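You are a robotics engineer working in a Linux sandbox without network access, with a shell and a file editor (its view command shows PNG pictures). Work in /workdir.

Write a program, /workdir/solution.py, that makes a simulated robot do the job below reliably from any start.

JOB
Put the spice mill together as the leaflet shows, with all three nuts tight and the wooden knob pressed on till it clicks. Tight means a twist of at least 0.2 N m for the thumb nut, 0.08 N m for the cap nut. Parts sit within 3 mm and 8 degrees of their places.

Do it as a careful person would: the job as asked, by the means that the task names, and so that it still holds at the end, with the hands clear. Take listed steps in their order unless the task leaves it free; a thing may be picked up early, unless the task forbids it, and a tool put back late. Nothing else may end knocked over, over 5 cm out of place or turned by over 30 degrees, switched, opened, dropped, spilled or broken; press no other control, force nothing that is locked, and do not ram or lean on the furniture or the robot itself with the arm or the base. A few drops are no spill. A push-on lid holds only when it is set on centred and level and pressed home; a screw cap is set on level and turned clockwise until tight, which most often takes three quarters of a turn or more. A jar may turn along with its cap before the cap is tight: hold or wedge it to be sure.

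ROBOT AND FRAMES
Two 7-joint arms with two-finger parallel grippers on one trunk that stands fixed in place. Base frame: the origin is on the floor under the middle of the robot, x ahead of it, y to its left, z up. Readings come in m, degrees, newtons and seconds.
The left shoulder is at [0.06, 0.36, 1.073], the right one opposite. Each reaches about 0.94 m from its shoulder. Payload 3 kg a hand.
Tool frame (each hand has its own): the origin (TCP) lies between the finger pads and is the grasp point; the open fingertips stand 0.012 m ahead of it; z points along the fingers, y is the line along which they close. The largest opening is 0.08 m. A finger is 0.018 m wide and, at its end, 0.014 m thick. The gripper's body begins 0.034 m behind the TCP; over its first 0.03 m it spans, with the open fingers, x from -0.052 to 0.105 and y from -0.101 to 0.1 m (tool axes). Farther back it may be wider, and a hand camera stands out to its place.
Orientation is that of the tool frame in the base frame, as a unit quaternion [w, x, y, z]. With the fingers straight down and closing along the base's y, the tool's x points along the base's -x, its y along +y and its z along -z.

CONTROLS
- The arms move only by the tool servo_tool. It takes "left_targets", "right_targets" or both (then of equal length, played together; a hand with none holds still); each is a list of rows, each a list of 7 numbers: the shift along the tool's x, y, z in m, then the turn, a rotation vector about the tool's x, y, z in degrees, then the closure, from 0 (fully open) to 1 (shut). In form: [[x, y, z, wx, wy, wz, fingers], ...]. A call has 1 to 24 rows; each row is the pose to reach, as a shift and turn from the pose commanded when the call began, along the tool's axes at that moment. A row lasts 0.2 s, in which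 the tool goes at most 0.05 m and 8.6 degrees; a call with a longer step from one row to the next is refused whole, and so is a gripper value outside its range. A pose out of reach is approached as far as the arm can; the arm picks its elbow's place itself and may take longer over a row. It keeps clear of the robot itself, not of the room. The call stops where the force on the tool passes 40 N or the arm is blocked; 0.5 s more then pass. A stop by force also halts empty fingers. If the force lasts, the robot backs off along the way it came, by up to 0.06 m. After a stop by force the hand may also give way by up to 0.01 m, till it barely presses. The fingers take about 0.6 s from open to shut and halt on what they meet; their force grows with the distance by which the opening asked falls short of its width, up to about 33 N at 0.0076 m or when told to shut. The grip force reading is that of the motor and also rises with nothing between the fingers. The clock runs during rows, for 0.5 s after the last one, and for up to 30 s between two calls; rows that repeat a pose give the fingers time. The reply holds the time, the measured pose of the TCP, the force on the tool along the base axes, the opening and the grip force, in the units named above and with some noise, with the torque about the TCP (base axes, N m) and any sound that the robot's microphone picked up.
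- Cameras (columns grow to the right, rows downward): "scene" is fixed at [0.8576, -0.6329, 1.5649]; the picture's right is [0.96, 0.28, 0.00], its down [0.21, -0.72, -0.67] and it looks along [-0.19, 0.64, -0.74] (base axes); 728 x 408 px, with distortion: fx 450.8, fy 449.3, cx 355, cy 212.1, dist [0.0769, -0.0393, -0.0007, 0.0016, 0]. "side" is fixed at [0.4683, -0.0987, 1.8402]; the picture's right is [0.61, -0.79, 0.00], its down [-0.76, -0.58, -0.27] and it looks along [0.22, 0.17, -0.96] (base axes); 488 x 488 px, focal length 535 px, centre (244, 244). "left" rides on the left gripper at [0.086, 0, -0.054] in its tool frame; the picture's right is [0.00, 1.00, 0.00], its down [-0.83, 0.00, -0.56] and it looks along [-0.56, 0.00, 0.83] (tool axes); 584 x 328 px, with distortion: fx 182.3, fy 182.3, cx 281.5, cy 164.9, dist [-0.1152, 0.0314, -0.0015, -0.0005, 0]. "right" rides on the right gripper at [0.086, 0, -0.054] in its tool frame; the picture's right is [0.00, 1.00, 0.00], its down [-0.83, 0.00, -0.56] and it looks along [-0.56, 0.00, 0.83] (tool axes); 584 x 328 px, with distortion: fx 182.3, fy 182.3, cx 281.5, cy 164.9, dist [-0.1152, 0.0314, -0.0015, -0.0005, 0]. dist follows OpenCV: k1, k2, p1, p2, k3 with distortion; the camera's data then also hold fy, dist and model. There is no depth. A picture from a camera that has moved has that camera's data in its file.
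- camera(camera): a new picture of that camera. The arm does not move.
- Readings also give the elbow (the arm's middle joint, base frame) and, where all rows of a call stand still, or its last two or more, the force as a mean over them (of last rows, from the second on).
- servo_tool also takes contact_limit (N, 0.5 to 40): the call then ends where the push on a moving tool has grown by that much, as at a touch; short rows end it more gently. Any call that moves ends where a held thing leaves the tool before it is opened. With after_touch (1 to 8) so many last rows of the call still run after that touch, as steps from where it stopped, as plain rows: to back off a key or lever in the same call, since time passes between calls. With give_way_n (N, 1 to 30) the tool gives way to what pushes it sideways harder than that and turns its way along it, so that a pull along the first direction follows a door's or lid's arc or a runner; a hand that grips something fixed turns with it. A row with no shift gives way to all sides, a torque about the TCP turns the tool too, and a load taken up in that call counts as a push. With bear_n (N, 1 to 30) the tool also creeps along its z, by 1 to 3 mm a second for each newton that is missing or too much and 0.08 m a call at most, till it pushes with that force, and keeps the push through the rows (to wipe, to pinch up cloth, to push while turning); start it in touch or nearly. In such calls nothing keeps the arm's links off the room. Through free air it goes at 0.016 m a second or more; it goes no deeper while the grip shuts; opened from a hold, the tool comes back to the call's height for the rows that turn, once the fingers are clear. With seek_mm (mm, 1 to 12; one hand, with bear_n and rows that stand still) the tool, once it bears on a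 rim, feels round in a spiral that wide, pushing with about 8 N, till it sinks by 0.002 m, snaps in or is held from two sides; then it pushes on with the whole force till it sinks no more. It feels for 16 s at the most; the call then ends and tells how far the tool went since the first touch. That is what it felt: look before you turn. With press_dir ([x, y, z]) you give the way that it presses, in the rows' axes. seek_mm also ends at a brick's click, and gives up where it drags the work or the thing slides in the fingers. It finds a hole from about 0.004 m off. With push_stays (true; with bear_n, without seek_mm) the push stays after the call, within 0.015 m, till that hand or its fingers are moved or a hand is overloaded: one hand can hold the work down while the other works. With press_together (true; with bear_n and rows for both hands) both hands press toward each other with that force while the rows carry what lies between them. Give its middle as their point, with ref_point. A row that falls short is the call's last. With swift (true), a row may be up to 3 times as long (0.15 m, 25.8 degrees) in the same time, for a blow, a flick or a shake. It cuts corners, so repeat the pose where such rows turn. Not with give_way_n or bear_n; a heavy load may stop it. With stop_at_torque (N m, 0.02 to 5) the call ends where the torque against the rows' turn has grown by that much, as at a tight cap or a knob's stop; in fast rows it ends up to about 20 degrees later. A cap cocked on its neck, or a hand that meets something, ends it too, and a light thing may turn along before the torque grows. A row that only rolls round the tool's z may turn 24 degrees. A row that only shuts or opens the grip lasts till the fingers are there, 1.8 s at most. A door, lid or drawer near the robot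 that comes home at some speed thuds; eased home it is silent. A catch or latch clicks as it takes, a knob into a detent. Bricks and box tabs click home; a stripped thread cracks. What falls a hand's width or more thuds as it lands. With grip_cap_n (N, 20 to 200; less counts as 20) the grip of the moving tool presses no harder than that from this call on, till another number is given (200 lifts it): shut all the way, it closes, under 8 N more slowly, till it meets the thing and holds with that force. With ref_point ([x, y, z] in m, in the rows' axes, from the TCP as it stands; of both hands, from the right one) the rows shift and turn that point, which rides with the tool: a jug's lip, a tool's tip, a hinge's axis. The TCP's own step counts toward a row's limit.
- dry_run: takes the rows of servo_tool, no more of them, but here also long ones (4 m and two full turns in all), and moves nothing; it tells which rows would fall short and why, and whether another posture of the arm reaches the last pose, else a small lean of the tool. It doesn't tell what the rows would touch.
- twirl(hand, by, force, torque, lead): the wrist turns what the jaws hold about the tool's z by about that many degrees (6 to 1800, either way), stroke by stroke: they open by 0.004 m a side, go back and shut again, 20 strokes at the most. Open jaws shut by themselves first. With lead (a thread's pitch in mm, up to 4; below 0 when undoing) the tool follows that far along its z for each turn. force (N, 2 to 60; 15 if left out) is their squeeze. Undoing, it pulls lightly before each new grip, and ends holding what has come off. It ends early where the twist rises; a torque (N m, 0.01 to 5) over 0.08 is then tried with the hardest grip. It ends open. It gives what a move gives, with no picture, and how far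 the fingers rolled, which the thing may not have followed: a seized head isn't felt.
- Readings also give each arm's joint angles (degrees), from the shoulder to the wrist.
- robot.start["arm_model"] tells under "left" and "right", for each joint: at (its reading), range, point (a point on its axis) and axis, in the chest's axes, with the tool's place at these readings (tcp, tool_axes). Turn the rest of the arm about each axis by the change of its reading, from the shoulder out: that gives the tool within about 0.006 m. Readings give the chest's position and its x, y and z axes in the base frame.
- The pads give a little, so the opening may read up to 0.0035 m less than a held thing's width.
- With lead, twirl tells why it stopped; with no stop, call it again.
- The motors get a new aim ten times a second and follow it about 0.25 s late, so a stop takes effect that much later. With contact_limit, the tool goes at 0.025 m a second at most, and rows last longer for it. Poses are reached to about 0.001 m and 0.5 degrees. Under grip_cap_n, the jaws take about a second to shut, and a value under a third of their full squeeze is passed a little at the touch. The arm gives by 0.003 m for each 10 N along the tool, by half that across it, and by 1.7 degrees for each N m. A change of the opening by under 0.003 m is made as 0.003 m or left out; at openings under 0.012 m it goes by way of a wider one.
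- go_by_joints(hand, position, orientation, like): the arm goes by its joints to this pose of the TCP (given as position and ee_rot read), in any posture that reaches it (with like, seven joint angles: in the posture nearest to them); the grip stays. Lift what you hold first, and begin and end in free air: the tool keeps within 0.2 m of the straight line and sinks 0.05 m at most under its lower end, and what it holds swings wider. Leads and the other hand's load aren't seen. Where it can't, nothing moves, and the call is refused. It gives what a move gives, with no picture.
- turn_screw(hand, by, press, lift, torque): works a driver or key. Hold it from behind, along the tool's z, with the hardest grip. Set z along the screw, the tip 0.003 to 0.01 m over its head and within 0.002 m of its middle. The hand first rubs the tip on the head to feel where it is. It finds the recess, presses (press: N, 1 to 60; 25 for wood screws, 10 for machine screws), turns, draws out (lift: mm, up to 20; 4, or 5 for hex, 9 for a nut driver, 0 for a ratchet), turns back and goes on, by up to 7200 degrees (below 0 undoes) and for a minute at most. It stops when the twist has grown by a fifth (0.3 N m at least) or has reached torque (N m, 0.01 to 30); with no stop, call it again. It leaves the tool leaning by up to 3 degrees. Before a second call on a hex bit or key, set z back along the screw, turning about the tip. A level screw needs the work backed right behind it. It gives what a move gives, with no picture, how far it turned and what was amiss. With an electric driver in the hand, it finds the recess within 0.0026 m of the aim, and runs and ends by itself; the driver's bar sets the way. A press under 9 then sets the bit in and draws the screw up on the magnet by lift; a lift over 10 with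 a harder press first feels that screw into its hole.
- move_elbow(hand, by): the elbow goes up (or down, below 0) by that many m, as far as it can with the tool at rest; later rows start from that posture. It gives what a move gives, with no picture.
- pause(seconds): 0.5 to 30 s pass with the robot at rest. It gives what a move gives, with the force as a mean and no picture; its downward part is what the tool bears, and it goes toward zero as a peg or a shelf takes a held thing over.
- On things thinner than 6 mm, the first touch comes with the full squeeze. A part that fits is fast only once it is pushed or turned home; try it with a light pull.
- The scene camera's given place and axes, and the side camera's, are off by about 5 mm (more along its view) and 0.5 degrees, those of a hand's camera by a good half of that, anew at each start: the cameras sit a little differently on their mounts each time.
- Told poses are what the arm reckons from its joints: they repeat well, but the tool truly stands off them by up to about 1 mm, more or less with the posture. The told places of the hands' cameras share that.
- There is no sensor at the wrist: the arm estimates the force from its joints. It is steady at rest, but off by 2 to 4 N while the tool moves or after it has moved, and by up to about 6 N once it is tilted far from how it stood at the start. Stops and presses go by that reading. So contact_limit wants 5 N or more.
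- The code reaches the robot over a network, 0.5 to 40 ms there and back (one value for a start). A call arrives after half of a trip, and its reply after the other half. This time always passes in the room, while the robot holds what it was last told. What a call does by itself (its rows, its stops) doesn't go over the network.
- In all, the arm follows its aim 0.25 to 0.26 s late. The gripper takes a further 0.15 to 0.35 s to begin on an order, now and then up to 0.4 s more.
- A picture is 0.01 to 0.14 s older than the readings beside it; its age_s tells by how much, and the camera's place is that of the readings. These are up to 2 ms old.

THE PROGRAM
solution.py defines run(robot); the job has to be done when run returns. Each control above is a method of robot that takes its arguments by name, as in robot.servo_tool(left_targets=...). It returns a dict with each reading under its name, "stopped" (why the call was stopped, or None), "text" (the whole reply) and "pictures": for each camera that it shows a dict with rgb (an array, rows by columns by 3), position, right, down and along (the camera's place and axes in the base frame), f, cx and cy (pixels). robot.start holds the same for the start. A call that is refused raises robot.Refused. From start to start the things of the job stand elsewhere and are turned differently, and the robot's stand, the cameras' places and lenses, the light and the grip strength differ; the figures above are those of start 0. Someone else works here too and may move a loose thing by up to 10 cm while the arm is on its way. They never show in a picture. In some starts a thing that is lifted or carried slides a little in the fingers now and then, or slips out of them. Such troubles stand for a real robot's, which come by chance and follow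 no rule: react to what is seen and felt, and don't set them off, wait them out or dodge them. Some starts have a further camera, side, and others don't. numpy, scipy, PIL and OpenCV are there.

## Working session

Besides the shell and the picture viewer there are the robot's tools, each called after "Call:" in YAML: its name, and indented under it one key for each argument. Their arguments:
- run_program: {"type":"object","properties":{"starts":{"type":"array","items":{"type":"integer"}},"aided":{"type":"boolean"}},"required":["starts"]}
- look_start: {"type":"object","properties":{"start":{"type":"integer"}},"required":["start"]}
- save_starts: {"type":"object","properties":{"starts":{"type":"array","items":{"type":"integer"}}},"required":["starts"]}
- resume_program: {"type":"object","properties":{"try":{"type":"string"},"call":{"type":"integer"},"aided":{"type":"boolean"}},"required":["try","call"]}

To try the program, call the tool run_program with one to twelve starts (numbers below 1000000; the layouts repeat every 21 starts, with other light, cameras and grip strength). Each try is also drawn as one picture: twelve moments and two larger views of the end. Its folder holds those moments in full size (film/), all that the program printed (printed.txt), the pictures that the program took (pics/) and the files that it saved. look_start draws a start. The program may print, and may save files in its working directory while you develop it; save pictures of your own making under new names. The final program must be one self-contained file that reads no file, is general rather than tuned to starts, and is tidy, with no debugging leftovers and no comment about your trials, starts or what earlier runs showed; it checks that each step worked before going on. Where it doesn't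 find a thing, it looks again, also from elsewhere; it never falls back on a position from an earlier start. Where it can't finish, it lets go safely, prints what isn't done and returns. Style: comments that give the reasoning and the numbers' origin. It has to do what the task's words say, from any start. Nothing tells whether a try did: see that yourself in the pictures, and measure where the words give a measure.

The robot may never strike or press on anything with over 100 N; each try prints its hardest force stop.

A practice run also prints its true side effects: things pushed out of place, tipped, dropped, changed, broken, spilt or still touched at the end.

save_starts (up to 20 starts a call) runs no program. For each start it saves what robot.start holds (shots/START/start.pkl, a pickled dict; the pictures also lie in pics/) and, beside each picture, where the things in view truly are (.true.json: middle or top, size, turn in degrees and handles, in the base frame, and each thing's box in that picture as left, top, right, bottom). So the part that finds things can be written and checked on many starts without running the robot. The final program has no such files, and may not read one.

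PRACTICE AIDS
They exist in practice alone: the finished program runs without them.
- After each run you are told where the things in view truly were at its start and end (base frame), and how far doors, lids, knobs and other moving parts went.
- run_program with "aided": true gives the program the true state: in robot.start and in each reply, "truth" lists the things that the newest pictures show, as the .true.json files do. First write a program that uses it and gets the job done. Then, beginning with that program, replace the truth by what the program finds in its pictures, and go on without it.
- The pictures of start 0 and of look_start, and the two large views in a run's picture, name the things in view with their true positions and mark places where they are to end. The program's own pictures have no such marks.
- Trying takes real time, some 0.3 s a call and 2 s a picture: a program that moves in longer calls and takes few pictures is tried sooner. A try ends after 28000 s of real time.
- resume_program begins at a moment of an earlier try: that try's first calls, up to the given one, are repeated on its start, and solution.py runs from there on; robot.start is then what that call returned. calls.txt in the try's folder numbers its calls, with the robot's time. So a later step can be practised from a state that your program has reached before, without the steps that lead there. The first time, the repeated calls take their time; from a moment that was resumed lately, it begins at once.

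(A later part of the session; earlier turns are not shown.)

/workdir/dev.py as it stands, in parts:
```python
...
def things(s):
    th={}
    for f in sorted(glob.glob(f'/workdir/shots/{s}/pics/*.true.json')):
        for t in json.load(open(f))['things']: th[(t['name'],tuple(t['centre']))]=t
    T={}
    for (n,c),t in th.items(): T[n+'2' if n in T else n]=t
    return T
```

```bash
cd /workdir; cat base0.py; cat e5.py; cat dims.py; cat dev.py; cat mont.py
```

```text
import numpy as np, cv2, json, pickle
from scipy.spatial.transform import Rotation as Rot

def quat_R(q):
    return Rot.from_quat([q[1], q[2], q[3], q[0]]).as_matrix()
def R_quat(R):
    x,y,z,w=Rot.from_matrix(R).as_quat(); return [w,x,y,z]
def Rz(d): return Rot.from_euler('z', d, degrees=True).as_matrix()
def Ry(d): return Rot.from_euler('y', d, degrees=True).as_matrix()
def Rx(d): return Rot.from_euler('x', d, degrees=True).as_matrix()
DOWN = np.diag([-1., 1., -1.])
def grip_R(yaw=0., pitch=0., roll=0.):
    return Rz(yaw) @ Ry(-pitch) @ Rx(roll) @ DOWN
CAM=np.array([0.086,0,-0.054]); CAMA=np.array([-0.56,0,0.83])

class Arm:
    def __init__(s, robot, name):
        s.robot, s.name = robot, name
        s.r = robot.start
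        s.sync(); s.g = 1 - s.width/0.08 if s.width<0.075 else 0.
        if s.force_grip>8: s.g=1.
    @property
    def pos(s): return np.array(s.r[s.name+'_position'])
    @property
    def rot(s): return quat_R(s.r[s.name+'_ee_rot'])
    @property
    def width(s): return s.r[s.name+'_gripper_width']
    @property
    def force(s): return np.array(s.r[s.name+'_wrist_force'])
    @property
    def force_grip(s): return s.r[s.name+'_grasp_force']
    def sync(s): s.p, s.R = s.pos, s.rot
    def play(s, poses, **kw):
        for i in range(0, len(poses), 24):
            rows = [[*(s.R.T@(p-s.p)), *Rot.from_matrix(s.R.T@R).as_rotvec(degrees=True), g] for p,R,g in poses[i:i+24]]
            rows = [[float(v) for v in r] for r in rows]
            s.r = s.robot.servo_tool(**{s.name+'_targets': rows}, **kw)
            s.p, s.R, s.g = poses[i:i+24][-1]
            short=[k for k in s.r if 'out of reach' in k]
            if short: print('SHORT', s.name, s.r[short[0]]); s.sync(); break
            if s.r['stopped'] or 'bear_n' in kw or 'give_way_n' in kw:
                s.sync()
                if s.r['stopped']:
                    print('STOP', s.name, s.r['stopped']); break
        return s.r
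    def move(s, p=None, R=None, g=None, step=0.035, turn=7., hold=0, **kw):
        p = s.p if p is None else np.array(p, float); R = s.R if R is None else R; g = s.g if g is None else g
        rv = Rot.from_matrix(s.R.T@R).as_rotvec()
        n = int(max(1, np.ceil(np.linalg.norm(p-s.p)/step), np.ceil(np.degrees(np.linalg.norm(rv))/turn)))
        poses = [(s.p+(p-s.p)*k/n, s.R@Rot.from_rotvec(rv*k/n).as_matrix(), g) for k in range(1, n+1)]
        return s.play(poses+poses[-1:]*hold, **kw)
    def look(s, tag=None):
        r = s.robot.camera(camera=s.name)
        pic = r['pictures'][s.name]
        if tag: savepic(pic, tag, r)
        return pic
    def view(s, target, dist, yaw=0., pitch=0., roll=0.):
        R = grip_R(yaw, pitch, roll)
        return np.array(target) - R@(CAM + CAMA*dist), R

def savepic(pic, tag, r=None):
    cv2.imwrite(tag+'.png', pic['rgb'][..., ::-1])
    d={k:(v.tolist() if hasattr(v,'tolist') else v) for k,v in pic.items() if k!='rgb'}
    if r is not None:
        d['r']={k:v for k,v in r.items() if k not in('pictures','text','arm_model')}
    json.dump(d, open(tag+'.json','w'))

SH={'left':np.array([0.06,0.36,1.073]),'right':np.array([0.06,-0.36,1.073])}
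def stretch(name,p,R):
    d=np.array(p)-R[:,2]*0.207-SH[name]; a=d@R[:,2]; r=np.sqrt(max(d@d-a*a,0))
    return np.hypot(a,r-0.088)
def truth(robot,r=None):
    T={}
    for t in (r or robot.start)['truth']:
        n=t['name']
        T[n+'2' if n in T else n]=t
    return T
def run(robot):
    L, Rr = Arm(robot,'left'), Arm(robot,'right')
    T=truth(robot)
    Rr.move([0.3,-0.55,1.15])
    def over(name,tag,yaw,tilt,back,z):
        c=np.array(T[name]['centre']); R=grip_R(yaw-180,-tilt)
        p=c-back*np.array([np.cos(np.radians(yaw)),np.sin(np.radians(yaw)),0]); p[2]=z
        while stretch('left',p,R)>0.71: p[:2]-=0.005*np.array([np.cos(np.radians(yaw)),np.sin(np.radians(yaw))])
        L.move([L.p[0],L.p[1],max(L.p[2],0.96)]);L.move([p[0],p[1],0.96],R);L.move(p); L.look(tag); print(tag,p.round(3))
    L.move([0.65,0.25,1.05],grip_R(-90,0))
    over('ring burr','ring_t',0,35,0.03,0.79)
    over('cone burr','cone_t',-10,35,0.03,0.80)
    over('spice drawer','drawer_t',0,35,0.05,0.815)
    over('brass hopper','hop_t',0,35,0.05,0.81)
    over('mill shaft','shaft_t',0,35,0.04,0.88)
    over('mill case','case_t',-12,35,0.045,0.90)
    over('mill case','case_f',-12,55,0.17,0.78)
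    over('crank arm','crank_t',-25,35,0.04,0.785)
    over('bronze bush','bush_t',-35,35,0.04,0.785)
    over('spacer ring','spacer_t',-35,35,0.04,0.785)
    over('thumb nut','nut_t',-35,35,0.04,0.79)
    over('wooden knob','knob_t',-35,35,0.04,0.79)
    over('iron bridge','bridge_t',-30,45,0.05,0.785)
    L.move(L.p+[0,0,0.15]); L.move([0.6,0.0,0.96],grip_R(-110,0)); L.move([0.56,-0.1,0.95],grip_R(-35,0))
    for i,(p,yaw,pitch) in enumerate((([0.545,-0.13,0.765],-20,45),([0.545,-0.04,0.765],-20,45),([0.545,0.1,0.77],0,45),([0.545,0.3,0.765],0,45))):
        L.move([0.5,p[1],0.85],grip_R(yaw,pitch)); L.move([0.5,p[1],p[2]]); L.move(p); L.look(f'low{i}');L.move([0.5,p[1],p[2]]);L.move([0.5,p[1],0.85])
    L.move([0.6,0.3,0.95],grip_R(0,0))
    L.move([0.87,0.36,0.95],grip_R(0,22));L.move([0.87,0.36,0.80]);L.look('hop_s'); L.move([0.87,0.36,0.95])
    L.move([0.6,0.0,0.96],grip_R(-35,20)); L.move([0.69,-0.2,0.96]); L.move([0.69,-0.2,0.795]); L.look('cap_s')
from lib import *
import dev, glob, rect
from PIL import Image
def mountx(x): return Pose(x[:3],Rotation.from_rotvec(x[3:6],degrees=True).as_matrix())
CAMT=Pose([86,0,-54],np.c_[[0,1,0],[-0.8271,0,-0.5621],[-0.5621,0,0.8271]])
def lv(f,x=rect.X0,width=80):
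    p=dev.loadpic(f); v=View(p,mountx(x)); v.tool=v.told@CAMT.inverse(); v.width=width; v.name=f; return v
def draw(v,items,s=4,pad=15,hiding=()):
    P=[]
    for sh,pose in items:
        t=Trace(v,sh,pose,3,hiding); 
        if len(t.points)==0: continue
        f,w=t.peaks(1.0); P.append((t.pixels,w*(abs(f)<1)))
    if not P: return np.zeros((10,10,3),np.uint8)
    uv=np.vstack([p[0] for p in P]); w=np.concatenate([p[1] for p in P])
    lo=np.maximum(uv.min(0)-pad,0).astype(int); hi=np.minimum(uv.max(0)+pad,v.rgb.shape[1::-1]).astype(int)
    if s>20: s=s/max(hi-lo)
    im=cv2.resize(v.rgb[lo[1]:hi[1],lo[0]:hi[0]].astype(np.uint8),None,fx=s,fy=s,interpolation=cv2.INTER_CUBIC)
    for (a,b),k in zip((uv-lo+0.5)*s-0.5,w): cv2.circle(im,(int(round(a)),int(round(b))),1,(0,255,0) if k>0.2 else (255,0,255),-1)
    return im
def fitdims(views,make,d0,pose,free,yaw=True,iters=5):
    """alternate: dims via implicit surface residual"""
    d=dict(d0)
    for it in range(iters):
        sh=make(d); pose,q=fit(views,sh,pose,on_top(0,0 if yaw else None))
        T=[Trace(v,sh,pose,3) for v in views]; T=[t for t in T if len(t.points)>5]
        F,W=(np.concatenate(c) for c in zip(*(t.peaks(1.5 if it<2 else 1.0) for t in T)))
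        cols=[]
        for k in free:
            e=dict(d); e[k]+=0.02; s2=make(e); col=[]
            for t in T:
                p2,_=s2.edges(pose.inverse()(t.view.camera.p))
                from scipy.spatial import cKDTree
                dd,i=cKDTree(p2).query(t.points); q2=np.where((dd<0.06)[:,None],p2[i],t.points)
                col.append(((t.view.project(pose(q2))-t.pixels)*t.normals).sum(1)/0.02)
            cols.append(np.concatenate(col))
        fr=on_top(0,0 if yaw else None)
        for e in np.eye(len(fr)): cols.append(np.concatenate([t.shift(displaced(pose,fr,0.1*e))/0.1 for t in T]))
        J=np.stack(cols,1); a=np.zeros(J.shape[1])
        for _ in range(8):
            w=W/(1+((F-J@a)/0.5)**2); H=(J.T*w)@J+0.5*np.eye(len(a)); a=np.linalg.solve(H,(J.T*w)@F)
        for k,x in zip(free,a): d[k]+=x
        pose=displaced(pose,fr,a[len(free):])
    sd=0.4*np.sqrt(np.diag(np.linalg.inv(H)))
    print({k:(round(float(d[k]),2),round(float(s),2)) for k,s in zip(free,sd)},pose.p.round(2),round(pose.yaw,2),round(q,2))
    return d,pose
def tpose(t,off=(0,0,0)):
    P=Pose.upright([t['centre'][0]*1000,t['centre'][1]*1000,t['foot_top_z'][0]*1000],t['yaw']); return P@Pose(off)
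def allviews(sh,pose,maxd=200,files=None):
    V=[]
    for f in files or sorted(glob.glob('runs/003_start0/[cshrd]*.png')+glob.glob('runs/006_start0/[v]*.png')+glob.glob('runs/007_start0/*_[tsf].png')+glob.glob('runs/007_start0/low*.png')):
        v=lv(f); c=pose((sh.low+sh.high)/2)
        if np.linalg.norm(v.camera.p-c)<maxd and v.shows(c[None],border=20)[0]: V.append(v)
    return V
import json, numpy as np, cv2, pickle
from PIL import Image
def loadpic(path):
    d=json.load(open(path.replace('.png','.json')))
    for k in ('position','right','down','along'): d[k]=np.array(d[k],float)
    d['rgb']=np.array(Image.open(path).convert('RGB'))
    return d
def K(p): return np.array([[p['f'],0,p['cx']],[0,p.get('fy',p['f']),p['cy']],[0,0,1.]])
def ray(p,uv):
    uv=np.array(uv,float).reshape(-1,1,2)
    n=cv2.undistortPointsIter(uv,K(p),np.array(p.get('dist',[0]*5),float),None,None,(3,50,1e-9)).reshape(-1,2)
    d=n[:,:1]*p['right']+n[:,1:]*p['down']+p['along']
    return d/np.linalg.norm(d,axis=1,keepdims=True)
def onz(p,uv,z):
    d=ray(p,uv); return p['position']+d*((z-p['position'][2])/d[:,2:])
def tri(obs):
    A=np.zeros((3,3));b=np.zeros(3)
    for p,uv in obs:
        d=ray(p,uv)[0];M=np.eye(3)-np.outer(d,d);A+=M;b+=M@p['position']
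    return np.linalg.solve(A,b)
def proj(p,X):
    X=np.array(X,float).reshape(-1,3)-p['position']
    z=X@p['along'];x=X@p['right']/z;y=X@p['down']/z
    k1,k2,p1,p2,k3=p.get('dist',[0]*5)
    r2=x*x+y*y;s=1+r2*(k1+r2*(k2+r2*k3))
    return np.c_[p['f']*(x*s+2*p1*x*y+p2*(r2+2*x*x))+p['cx'],p.get('fy',p['f'])*(y*s+p1*(r2+2*y*y)+2*p2*x*y)+p['cy']]
import glob
def things(s):
    th={}
    for f in sorted(glob.glob(f'/workdir/shots/{s}/pics/*.true.json')):
        for t in json.load(open(f))['things']: th[(t['name'],tuple(t['centre']))]=t
    T={}
    for (n,c),t in th.items(): T[n+'2' if n in T else n]=t
    return T
import sys
from PIL import Image, ImageDraw
out=sys.argv[1]; cols=int(sys.argv[2]); sc=float(sys.argv[3]); fs=sys.argv[4:]
ims=[Image.open(f).convert('RGB') for f in fs]
w=int(max(i.width for i in ims)*sc);h=int(max(i.height for i in ims)*sc)
W=Image.new('RGB',(w*cols,h*((len(ims)+cols-1)//cols)))
for i,m in enumerate(ims):
    m=m.resize((int(m.width*sc),int(m.height*sc)),Image.LANCZOS); ImageDraw.Draw(m).text((3,3),fs[i].split('/')[-1],fill=(255,0,255))
    W.paste(m,((i%cols)*w,(i//cols)*h))
W.save(out)
```

View /workdir/start0/pics/000_scene.png

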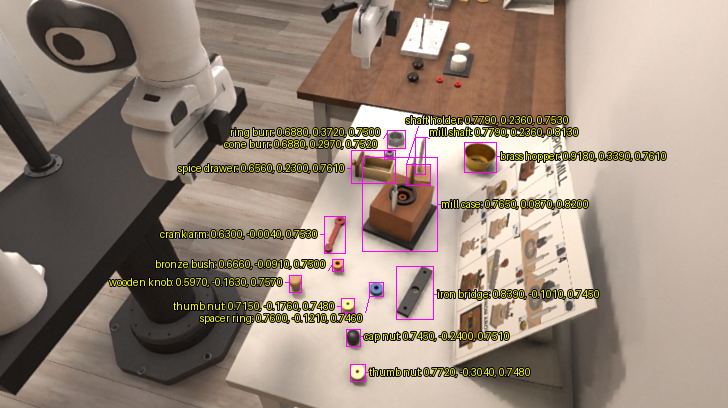

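```bash
cd /workdir; python3 -c "
import dev
for k,t in dev.things(0).items(): print(k,t)
"; cat runs/007_start0/calls.txt | head -20; ls shots/0/pics shots/1/pics shots/2/pics
```

```text
mill case {'name': 'mill case', 'centre': [0.765, 0.087, 0.82], 'size': [0.15, 0.13, 0.16], 'yaw': -102.0, 'tilt': 0, 'foot_top_z': [0.74, 0.9], 'box': [215, 178, 306, 272]}
spice drawer {'name': 'spice drawer', 'centre': [0.656, 0.23, 0.761], 'size': [0.06, 0.111, 0.043], 'yaw': -90.0, 'tilt': 0, 'foot_top_z': [0.74, 0.783], 'box': [153, 197, 202, 249]}
mill shaft {'name': 'mill shaft', 'centre': [0.779, 0.236, 0.813], 'size': [0.017, 0.017, 0.131], 'yaw': -80.0, 'tilt': 0, 'foot_top_z': [0.747, 0.878], 'box': [204, 157, 213, 183]}
cone burr {'name': 'cone burr', 'centre': [0.688, 0.297, 0.752], 'size': [0.029, 0.029, 0.024], 'yaw': -55.0, 'tilt': 0, 'foot_top_z': [0.74, 0.764], 'box': [156, 191, 169, 206]}
ring burr {'name': 'ring burr', 'centre': [0.688, 0.372, 0.75], 'size': [0.045, 0.052, 0.021], 'yaw': -98.0, 'tilt': 0, 'foot_top_z': [0.74, 0.761], 'box': [125, 169, 147, 191]}
brass hopper {'name': 'brass hopper', 'centre': [0.918, 0.339, 0.761], 'size': [0.082, 0.082, 0.042], 'yaw': -116.0, 'tilt': 0, 'foot_top_z': [0.74, 0.782], 'box': [193, 89, 230, 126]}
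iron bridge {'name': 'iron bridge', 'centre': [0.839, -0.101, 0.745], 'size': [0.126, 0.026, 0.01], 'yaw': -103.0, 'tilt': 0, 'foot_top_z': [0.74, 0.75], 'box': [328, 227, 378, 279]}
bronze bush {'name': 'bronze bush', 'centre': [0.666, -0.091, 0.75], 'size': [0.024, 0.024, 0.02], 'yaw': -62.0, 'tilt': 0, 'foot_top_z': [0.74, 0.76], 'box': [295, 307, 307, 320]}
spacer ring {'name': 'spacer ring', 'centre': [0.76, -0.121, 0.746], 'size': [0.028, 0.028, 0.012], 'yaw': -114.0, 'tilt': 0, 'foot_top_z': [0.74, 0.752], 'box': [332, 280, 346, 294]}
crank arm {'name': 'crank arm', 'centre': [0.63, -0.004, 0.753], 'size': [0.106, 0.027, 0.026], 'yaw': -90.0, 'tilt': 0, 'foot_top_z': [0.74, 0.766], 'box': [234, 284, 278, 321]}
thumb nut {'name': 'thumb nut', 'centre': [0.715, -0.176, 0.748], 'size': [0.027, 0.027, 0.015], 'yaw': -83.0, 'tilt': 0, 'foot_top_z': [0.74, 0.755], 'box': [342, 313, 356, 327]}
thumb nut2 {'name': 'thumb nut', 'centre': [0.772, -0.304, 0.748], 'size': [0.027, 0.027, 0.015], 'yaw': -67.0, 'tilt': 0, 'foot_top_z': [0.74, 0.755], 'box': [410, 329, 425, 343]}
cap nut {'name': 'cap nut', 'centre': [0.745, -0.24, 0.751], 'size': [0.027, 0.027, 0.021], 'yaw': -75.0, 'tilt': 0, 'foot_top_z': [0.74, 0.761], 'box': [376, 321, 391, 335]}
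wooden knob {'name': 'wooden knob', 'centre': [0.597, -0.163, 0.757], 'size': [0.026, 0.026, 0.034], 'yaw': -93.0, 'tilt': 0, 'foot_top_z': [0.74, 0.774], 'box': [304, 356, 318, 369]}
shaft holder {'name': 'shaft holder', 'centre': [0.779, 0.236, 0.753], 'size': [0.06, 0.06, 0.026], 'yaw': -80.0, 'tilt': 0, 'foot_top_z': [0.74, 0.766], 'box': [191, 163, 228, 201]}
1 3.1 s servo_tool
2 6.4 s servo_tool
3 7.1 s servo_tool
4 10.4 s servo_tool
5 11.9 s servo_tool
6 11.9 s camera
7 13.5 s servo_tool
8 14.4 s servo_tool
9 15.9 s servo_tool
10 15.9 s camera
11 17.4 s servo_tool
12 18.7 s servo_tool
13 20.2 s servo_tool
14 20.2 s camera
15 21.7 s servo_tool
16 24.2 s servo_tool
17 25.8 s servo_tool
18 25.8 s camera
19 27.4 s servo_tool
20 29.6 s servo_tool
shots/0/pics:
000_left.json
000_left.png
000_left.true.json
000_right.json
000_right.png
000_right.true.json
000_scene.json
000_scene.png
000_scene.true.json
000_side.json
000_side.png
000_side.true.json

shots/1/pics:
000_left.json
000_left.png
000_left.true.json
000_right.json
000_right.png
000_right.true.json
000_scene.json
000_scene.png
000_scene.true.json
000_side.json
000_side.png
000_side.true.json

shots/2/pics:
000_left.json
000_left.png
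000_left.true.json
000_right.json
000_right.png
000_right.true.json
000_scene.json
000_scene.png
000_scene.true.json
000_side.json
000_side.png
000_side.true.json
```

```bash
cd /workdir; cat d1.py d2.py d3.py | head -150; python3 - <<'E'
import pickle
s=pickle.load(open('shots/0/start.pkl','rb'))
import pprint
pprint.pprint(s['arm_model'],width=200,compact=True); print(s['text']); print(s.keys())
E
```

```text
from dims import *
T=dev.things(0)
def case(d):
    return Shape(box(-d['px'],d['px'],-d['py'],d['py'],0,d['pz']),box(-d['bx'],d['bx'],-d['by'],d['by'],d['pz'],d['bz']),
      box(-d['sx'],d['sx'],-d['by']-0.01,40,d['pz'],d['sz'],cut=True),Round(d['so'],d['bz'],d['st']),hexagon(d['af'],d['bz'],d['st']+0.01,cut=True),
      Round(d['th'],60,d['bz']+0.01,cut=True),Round(d['bo'],60,d['bt']),Round(d['bi'],60,d['bt']+0.01,cut=True),
      *[p for s in(-1,1) for p in(Round(d['pd'],d['bz'],d['pt'],at=(s*d['pp'],0)),Round(d['sd'],d['pt'],160,at=(s*d['pp'],0)))],step=2)
d=dict(px=75,py=65,pz=12,bx=63,by=52,bz=82,sx=28,sz=50,so=62,st=90,af=46,th=35,bo=18,bt=78,bi=10,pd=12,pt=140,pp=50,sd=5.6)
pose=tpose(T['mill case']); V=allviews(case(d),pose,260); print(len(V))
d,pose=fitdims(V,case,d,pose,list(d))
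ims=[draw(v,[(case(d),pose)],600) for v in V if any(k in v.name for k in('case_','v08','v01','shaft_a'))]
rect.vcat([rect.hcat(ims[:3],None),rect.hcat(ims[3:6],None)])
from dims import *
T=dev.things(0)
def case(d):
    return Shape(box(-d['px'],d['px'],-d['py'],d['py'],0,d['pz']),box(-d['bx'],d['bx'],-d['by'],d['by'],d['pz'],d['bz']),
      box(-d['sx'],d['sx'],-d['by']-0.01,40,d['pz'],d['sz'],cut=True),Round(d['so'],d['bz'],d['st']),hexagon(d['af'],d['bz'],d['st']+0.01,cut=True),
      Round(d['th'],60,d['bz']+0.01,cut=True),Round(d['bo'],60,d['bt']),Round(d['bi'],60,d['bt']+0.01,cut=True),
      *[p for s in(-1,1) for p in(Round(d['pd'],d['bz'],d['pt'],at=(s*d['pp'],0)),Round(d['sd'],d['pt'],160,at=(s*d['pp'],0)))],step=2)
d=dict(px=74.5,py=64.5,pz=14,bx=63,by=52,bz=84,sx=28,sz=53,so=62,st=93,af=46,th=34,bo=16,bt=80,bi=10,pd=12,pt=140,pp=50,sd=5.5)
pose=tpose(T['mill case']); sh=case(d); V=allviews(sh,pose,260)
m,pose,q=fit_mount(V,sh,pose); print(m.p.round(2),Rotation.from_matrix(m.R).as_rotvec(degrees=True).round(2),pose.p.round(2),pose.yaw,q)
d,pose=fitdims(V,case,d,pose,list(d),iters=2); sh=case(d)
m,pose,q=fit_mount(V,sh,pose); print(m.p.round(2),Rotation.from_matrix(m.R).as_rotvec(degrees=True).round(2),pose.p.round(2),pose.yaw,q)
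for v in V:
    p,q=fit([v],sh,pose,on_top(0,0)+[('slide',Z,0)]); p2,q2=fit([v],sh,p,on_top(0,0)+[('slide',Z,0),('spin',X,0),('spin',Y,0)])
    print(v.name[-18:],(p.p-pose.p).round(2),round(p.yaw-pose.yaw,2),round(q,2),(p2([0,0,90])-pose([0,0,90])).round(2),np.degrees(p2.R[:2,2]).round(2),round(q2,2))
from dims import *
T=dev.things(0); ims=[]
def go(name,make,d,off=(0,0,0),yaw=True,maxd=190,fix=(),show=3):
    pose=tpose(T[name],off); pose.p[2]+=0.2; sh=make(d); V=allviews(sh,pose,maxd); print(name,len(V))
    pose,q=fit(V,sh,pose,on_top(1.5,2 if yaw else None))
    d,pose=fitdims(V,make,d,pose,[k for k in d if k not in fix],yaw,iters=4)
    V.sort(key=lambda v:np.linalg.norm(v.camera.p-pose.p))
    ims.append(rect.hcat([draw(v,[(make(d),pose)],300,6) for v in V[:show]],None))
go('ring burr',lambda d:Shape(hexagon(d['af'],0,d['h']),Round(d['b'],-0.01,d['h']+0.01,d['t'],cut=True)),dict(af=45,h=21,b=30,t=32))
go('cone burr',lambda d:Shape(Round(d['b'],0,d['h'],d['t']),hexagon(d['af'],-0.01,d['h']+0.01,cut=True),step=0.8),dict(af=10.3,h=24,b=28,t=21))
go('brass hopper',lambda d:Shape(Round(d['b'],0,d['z1']),Round(d['b'],d['z1'],d['h'],d['t']),Round(d['ib'],d['f'],d['h']+0.01,d['it'],cut=True),Round(d['ho'],-0.01,d['f']+0.01,cut=True),step=2),dict(b=60,z1=4,h=42,t=82,ib=42,f=12,it=76,ho=30),yaw=False,maxd=260)
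go('spice drawer',lambda d:Shape(box(-d['w'],d['w'],0,d['l'],0,d['h']),box(-d['i'],d['i'],d['f'],d['l']-d['t'],d['b'],d['h']+0.01,cut=True),box(-d['pw'],d['pw'],-d['pt'],0,0,d['ph']),step=2),dict(w=25,l=82,h=36,i=22,f=3,t=3,b=3,pw=30,pt=8,ph=43),off=(0,-28,0))
go('crank arm',lambda d:Shape(Round(d['hub'],0,d['h']),box(0,d['l'],-d['w'],d['w'],0,d['ah']),Round(d['e'],0,d['eh'],at=(d['l'],0)),Round(d['p'],d['eh'],26,at=(d['l'],0)),hexagon(d['af'],-0.01,d['h']+0.01,cut=True)),dict(hub=25,h=10,l=84,w=6,ah=8,e=19,eh=10,p=6.5,af=8.6),off=(-42,0,0))
go('iron bridge',lambda d:Shape(box(-d['l'],d['l'],-d['w'],d['w'],0,d['h']),Round(d['c'],-0.01,d['h']+0.01,cut=True),*[Round(d['s'],-0.01,d['h']+0.01,at=(s*d['p'],0),cut=True) for s in(-1,1)]),dict(l=63,w=13,h=10,c=17,s=7.5,p=50))
go('bronze bush',lambda d:Shape(Round(d['b'],0,d['z']),Round(d['t'],d['z'],d['h']),Round(d['i'],-0.01,d['h']+0.01,cut=True)),dict(b=15.5,z=10,t=24,h=20,i=10),yaw=False)
go('spacer ring',lambda d:Shape(Round(d['t'],0,d['h']),Round(d['i'],-0.01,d['h']+0.01,cut=True)),dict(t=28,h=12,i=10),yaw=False)
go('thumb nut2' if T['thumb nut2']['centre'][0]<0.75 else 'thumb nut',lambda d:Shape(Round(d['b'],0,d['z']),Round(d['t'],d['z'],d['h']),Round(d['i'],-0.01,d['h']+0.01,cut=True)),dict(b=15.5,z=5,t=27,h=15,i=6.2),yaw=False)
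go('cap nut',lambda d:Shape(*lathe((d['d'],0),(d['d'],d['z']),(d['d2'],19.3),(d['d3'],21))),dict(d=26.5,z=16,d2=19,d3=9),yaw=False)
go('wooden knob',lambda d:Shape(*lathe((d['b'],0),(d['b'],17),(d['t'],d['z']),(d['t'],d['z2']),(d['d2'],32.5),(d['d3'],34))),dict(b=19,t=26,z=21,z2=29,d2=21,d3=12),yaw=False)
go('shaft holder',lambda d:Shape(box(-d['w'],d['w'],-d['w'],d['w'],0,d['h']),Round(d['c'],d['h'],d['ch']),hexagon(d['af'],d['ch'],d['z1']),Round(d['d'],d['z1'],d['z2']),hexagon(d['af2'],d['z2'],d['z3']),Round(d['t'],d['z3'],d['top']),step=1.5),dict(w=26,h=26,c=17,ch=28,af=9.6,z1=47,d=9.5,z2=118,af2=8,z3=127.5,t=5.3,top=138),maxd=260)
rect.vcat([rect.hcat(ims[i:i+2],None) for i in range(0,len(ims),2)])
{'left': {'at': [6.15, 7.16, 4.1, 110.17, -0.56, 62.67, 10.49],
          'axis': [[0.0, 0.0, -1.0], [0.1071, 0.9942, 0.0], [-0.124, 0.0134, -0.9922], [0.1774, 0.9841, -0.0089], [-0.8737, 0.1617, 0.4589], [0.1819, 0.9833, -0.0002], [-0.0001, 0.0002, 1.0]],
          'point': [[0.06, 0.36, 0.0], [0.06, 0.36, 0.0], [0.0992, 0.3558, 0.3135], [0.1797, 0.3412, 0.3033], [0.5526, 0.273, 0.2003], [0.5526, 0.273, 0.2003], [0.6391, 0.257, 0.0934]],
          'range': [[-164.0, 164.0], [-99.0, 99.0], [-164.0, 164.0], [6.0, 174.0], [-164.0, 164.0], [-33.0, 179.0], [-209.0, 119.0]],
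          'slides': [False, False, False, False, False, False, False],
          'tcp': [0.6391, 0.257, -0.0066],
          'tool_axes': [[-1.0, -0.0001, -0.0001], [-0.0001, 1.0, -0.0002], [0.0001, -0.0002, -1.0]]},
 'right': {'at': [14.84, -15.8, 8.12, 132.87, 2.4, 62.72, 21.59],
           'axis': [[0.0, 0.0, 1.0], [-0.2561, 0.9667, 0.0], [-0.2632, -0.0697, 0.9622], [-0.3848, 0.9222, -0.0385], [0.8274, 0.3262, -0.4571], [-0.3674, 0.9301, -0.0012], [0.0018, -0.0006, -1.0]],
           'point': [[0.06, -0.36, 0.0], [0.06, -0.36, 0.0], [-0.0232, -0.382, 0.3041], [0.0498, -0.3507, 0.3263], [0.4013, -0.2082, 0.2241], [0.4013, -0.2082, 0.2241], [0.4833, -0.176, 0.1172]],
           'range': [[-164.0, 164.0], [-99.0, 99.0], [-164.0, 164.0], [6.0, 174.0], [-164.0, 164.0], [-33.0, 179.0], [-209.0, 119.0]],
           'slides': [False, False, False, False, False, False, False],
           'tcp': [0.4835, -0.176, 0.0172],
           'tool_axes': [[-1.0, 0.0006, -0.0018], [0.0006, 1.0, -0.0006], [0.0018, -0.0006, -1.0]]}}
t: 0.0
left_position: [0.6391, 0.257, 1.0662]
left_ee_rot: [0.0, 0.0, 1.0, 0.0]
left_wrist_force: [0.0, 0.0, 0.0]
left_moment: [0.0, 0.0, 0.0]
left_gripper_width: 0.0799
left_grasp_force: 0.1
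left_joint angles: [6.2, 7.2, 4.1, 110.2, -0.6, 62.7, 10.5]
left_elbow: [0.1801, 0.3412, 1.3761]
right_position: [0.4833, -0.176, 1.0903]
right_ee_rot: [0.001, 0.0, 1.0, 0.0]
right_wrist_force: [0.0, 0.0, 0.0]
right_moment: [0.0, 0.0, 0.0]
right_gripper_width: 0.0799
right_grasp_force: 0.0
right_joint angles: [14.8, -15.8, 8.1, 132.9, 2.4, 62.7, 21.6]
right_elbow: [0.0499, -0.3511, 1.399]
chest position: [0.0001, 0.0001, 1.0731]
chest axes: [[1.0, 0.0, 0.0], [0.0, 1.0, 0.0], [0.0, 0.0, 1.0]]
dict_keys(['stopped', 'text', 't', 'left_position', 'left_ee_rot', 'left_wrist_force', 'left_moment', 'left_gripper_width', 'left_grasp_force', 'left_joint angles', 'left_elbow', 'right_position', 'right_ee_rot', 'right_wrist_force', 'right_moment', 'right_gripper_width', 'right_grasp_force', 'right_joint angles', 'right_elbow', 'chest position', 'chest axes', 'pictures', 'arm_model'])
```

```bash
cd /workdir; python3 - <<'E'
import pickle,dev,numpy as np
for s in range(24):
    S=pickle.load(open(f'shots/{s}/start.pkl','rb')); T=dev.things(s)
    print(s,S['chest position'],S['left_position'],S['right_position'],list(S['pictures']),T['mill case']['foot_top_z'],T['mill case']['centre'][:2],T['mill case']['yaw'],np.round(S['pictures']['scene']['position'],2), len(T))
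E
```

```text
0 [0.0001, 0.0001, 1.0731] [0.6391, 0.257, 1.0662] [0.4833, -0.176, 1.0903] ['scene', 'right', 'left', 'side'] [0.74, 0.9] [0.765, 0.087] -102.0 [ 0.86 -0.63  1.56] 15
1 [0.0, 0.0, 1.0729] [0.5192, 0.2443, 1.0832] [0.5704, -0.245, 1.1022] ['scene', 'right', 'left', 'side'] [0.74, 0.9] [0.764, 0.073] -93.0 [0.49 0.59 1.69] 14
2 [-0.0, -0.0002, 1.0729] [0.5254, 0.1661, 1.1083] [0.4936, -0.215, 1.1054] ['scene', 'right', 'left', 'side'] [0.74, 0.9] [0.784, 0.086] -116.0 [ 0.78 -0.54  1.64] 14
3 [-0.0, 0.0001, 1.073] [0.526, 0.1866, 1.092] [0.4943, -0.1832, 1.0288] ['scene', 'right', 'left', 'side'] [0.74, 0.9] [0.743, 0.07] -105.0 [ 0.47 -0.66  1.46] 14
4 [-0.0001, -0.0001, 1.0729] [0.5817, 0.1974, 1.0435] [0.5062, -0.2832, 1.076] ['scene', 'right', 'left', 'side'] [0.74, 0.9] [0.781, 0.046] -77.0 [ 0.68 -0.67  1.5 ] 15
5 [-0.0003, -0.0001, 1.0729] [0.5872, 0.2021, 1.0396] [0.5382, -0.2792, 1.1193] ['scene', 'right', 'left', 'side'] [0.74, 0.9] [0.753, 0.057] -62.0 [ 0.88 -0.49  1.64] 15
6 [0.0001, -0.0, 1.0731] [0.5741, 0.308, 1.0843] [0.486, -0.216, 1.0552] ['scene', 'right', 'left', 'side'] [0.74, 0.9] [0.777, 0.089] -90.0 [ 0.36 -0.9   1.66] 15
7 [0.0, 0.0001, 1.073] [0.5066, 0.2394, 1.0884] [0.5152, -0.1932, 1.057] ['scene', 'right', 'left', 'side'] [0.74, 0.9] [0.804, 0.091] -88.0 [ 0.98 -0.47  1.63] 14
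8 [-0.0, -0.0, 1.0731] [0.5761, 0.3057, 1.0125] [0.5484, -0.2033, 1.0619] ['scene', 'right', 'left', 'side'] [0.74, 0.9] [0.751, 0.073] -98.0 [ 0.77 -0.47  1.7 ] 15
9 [-0.0, -0.0001, 1.0729] [0.5644, 0.2803, 1.0295] [0.5115, -0.291, 1.0698] ['scene', 'right', 'left', 'side'] [0.74, 0.9] [0.755, 0.069] -78.0 [ 1.   -0.5   1.64] 15
10 [-0.0001, 0.0001, 1.0729] [0.5899, 0.2281, 1.0938] [0.6199, -0.2914, 1.0289] ['scene', 'right', 'left', 'side'] [0.74, 0.9] [0.785, 0.053] -77.0 [0.88 0.71 1.52] 15
11 [-0.0001, 0.0001, 1.0728] [0.6569, 0.2097, 1.0725] [0.62, -0.301, 1.0775] ['scene', 'right', 'left', 'side'] [0.74, 0.9] [0.795, 0.034] -101.0 [0.46 0.78 1.41] 15
12 [-0.0001, 0.0003, 1.0729] [0.5367, 0.2388, 1.1019] [0.5124, -0.197, 1.0919] ['scene', 'right', 'left', 'side'] [0.74, 0.9] [0.758, 0.096] -81.0 [-0.11  0.79  1.6 ] 15
13 [0.0001, -0.0001, 1.0727] [0.6415, 0.2754, 1.1028] [0.6157, -0.2629, 1.0975] ['scene', 'right', 'left', 'side'] [0.74, 0.9] [0.792, 0.06] -117.0 [0.25 0.67 1.46] 15
14 [0.0, -0.0001, 1.073] [0.6349, 0.1986, 1.0676] [0.5025, -0.2087, 1.0599] ['scene', 'right', 'left', 'side'] [0.74, 0.9] [0.737, 0.049] -94.0 [ 0.44 -0.45  1.7 ] 15
15 [-0.0001, 0.0001, 1.0731] [0.4754, 0.2064, 1.076] [0.5731, -0.2002, 1.0766] ['scene', 'right', 'left', 'side'] [0.74, 0.9] [0.779, 0.08] -55.0 [0.47 0.8  1.5 ] 14
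16 [-0.0001, 0.0, 1.073] [0.5869, 0.2608, 1.1085] [0.6247, -0.2681, 1.0551] ['scene', 'right', 'left', 'side'] [0.74, 0.9] [0.79, 0.061] -60.0 [0.48 0.82 1.47] 15
17 [0.0001, -0.0001, 1.073] [0.5673, 0.1846, 1.1124] [0.5598, -0.2214, 1.0506] ['scene', 'right', 'left', 'side'] [0.74, 0.9] [0.792, 0.078] -104.0 [0.27 0.79 1.38] 15
18 [-0.0, 0.0, 1.0731] [0.5271, 0.2059, 1.0901] [0.5552, -0.2816, 1.113] ['scene', 'right', 'left', 'side'] [0.74, 0.9] [0.796, 0.084] -96.0 [0.46 0.82 1.45] 15
19 [-0.0, -0.0, 1.0729] [0.5898, 0.2415, 1.0658] [0.5532, -0.2861, 1.0468] ['scene', 'right', 'left', 'side'] [0.74, 0.9] [0.793, 0.077] -60.0 [ 0.71 -0.69  1.55] 15
20 [0.0001, 0.0001, 1.0731] [0.5484, 0.1892, 1.1134] [0.5926, -0.2953, 1.0323] ['scene', 'right', 'left', 'side'] [0.74, 0.9] [0.774, 0.083] -100.0 [ 0.99 -0.4   1.7 ] 15
21 [0.0002, 0.0, 1.0729] [0.5224, 0.2989, 1.025] [0.5452, -0.2102, 1.0553] ['scene', 'right', 'left', 'side'] [0.74, 0.9] [0.765, 0.087] -102.0 [ 0.97 -0.77  1.9 ] 15
22 [-0.0, 0.0, 1.0731] [0.5308, 0.2065, 1.0296] [0.496, -0.1673, 1.0462] ['scene', 'right', 'left', 'side'] [0.74, 0.9] [0.764, 0.073] -93.0 [ 0.5  -0.7   1.52] 15
23 [-0.0001, -0.0, 1.073] [0.5572, 0.2624, 1.0153] [0.5932, -0.273, 1.1001] ['scene', 'right', 'left', 'side'] [0.74, 0.9] [0.784, 0.086] -116.0 [ 0.84 -0.59  1.58] 15
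```

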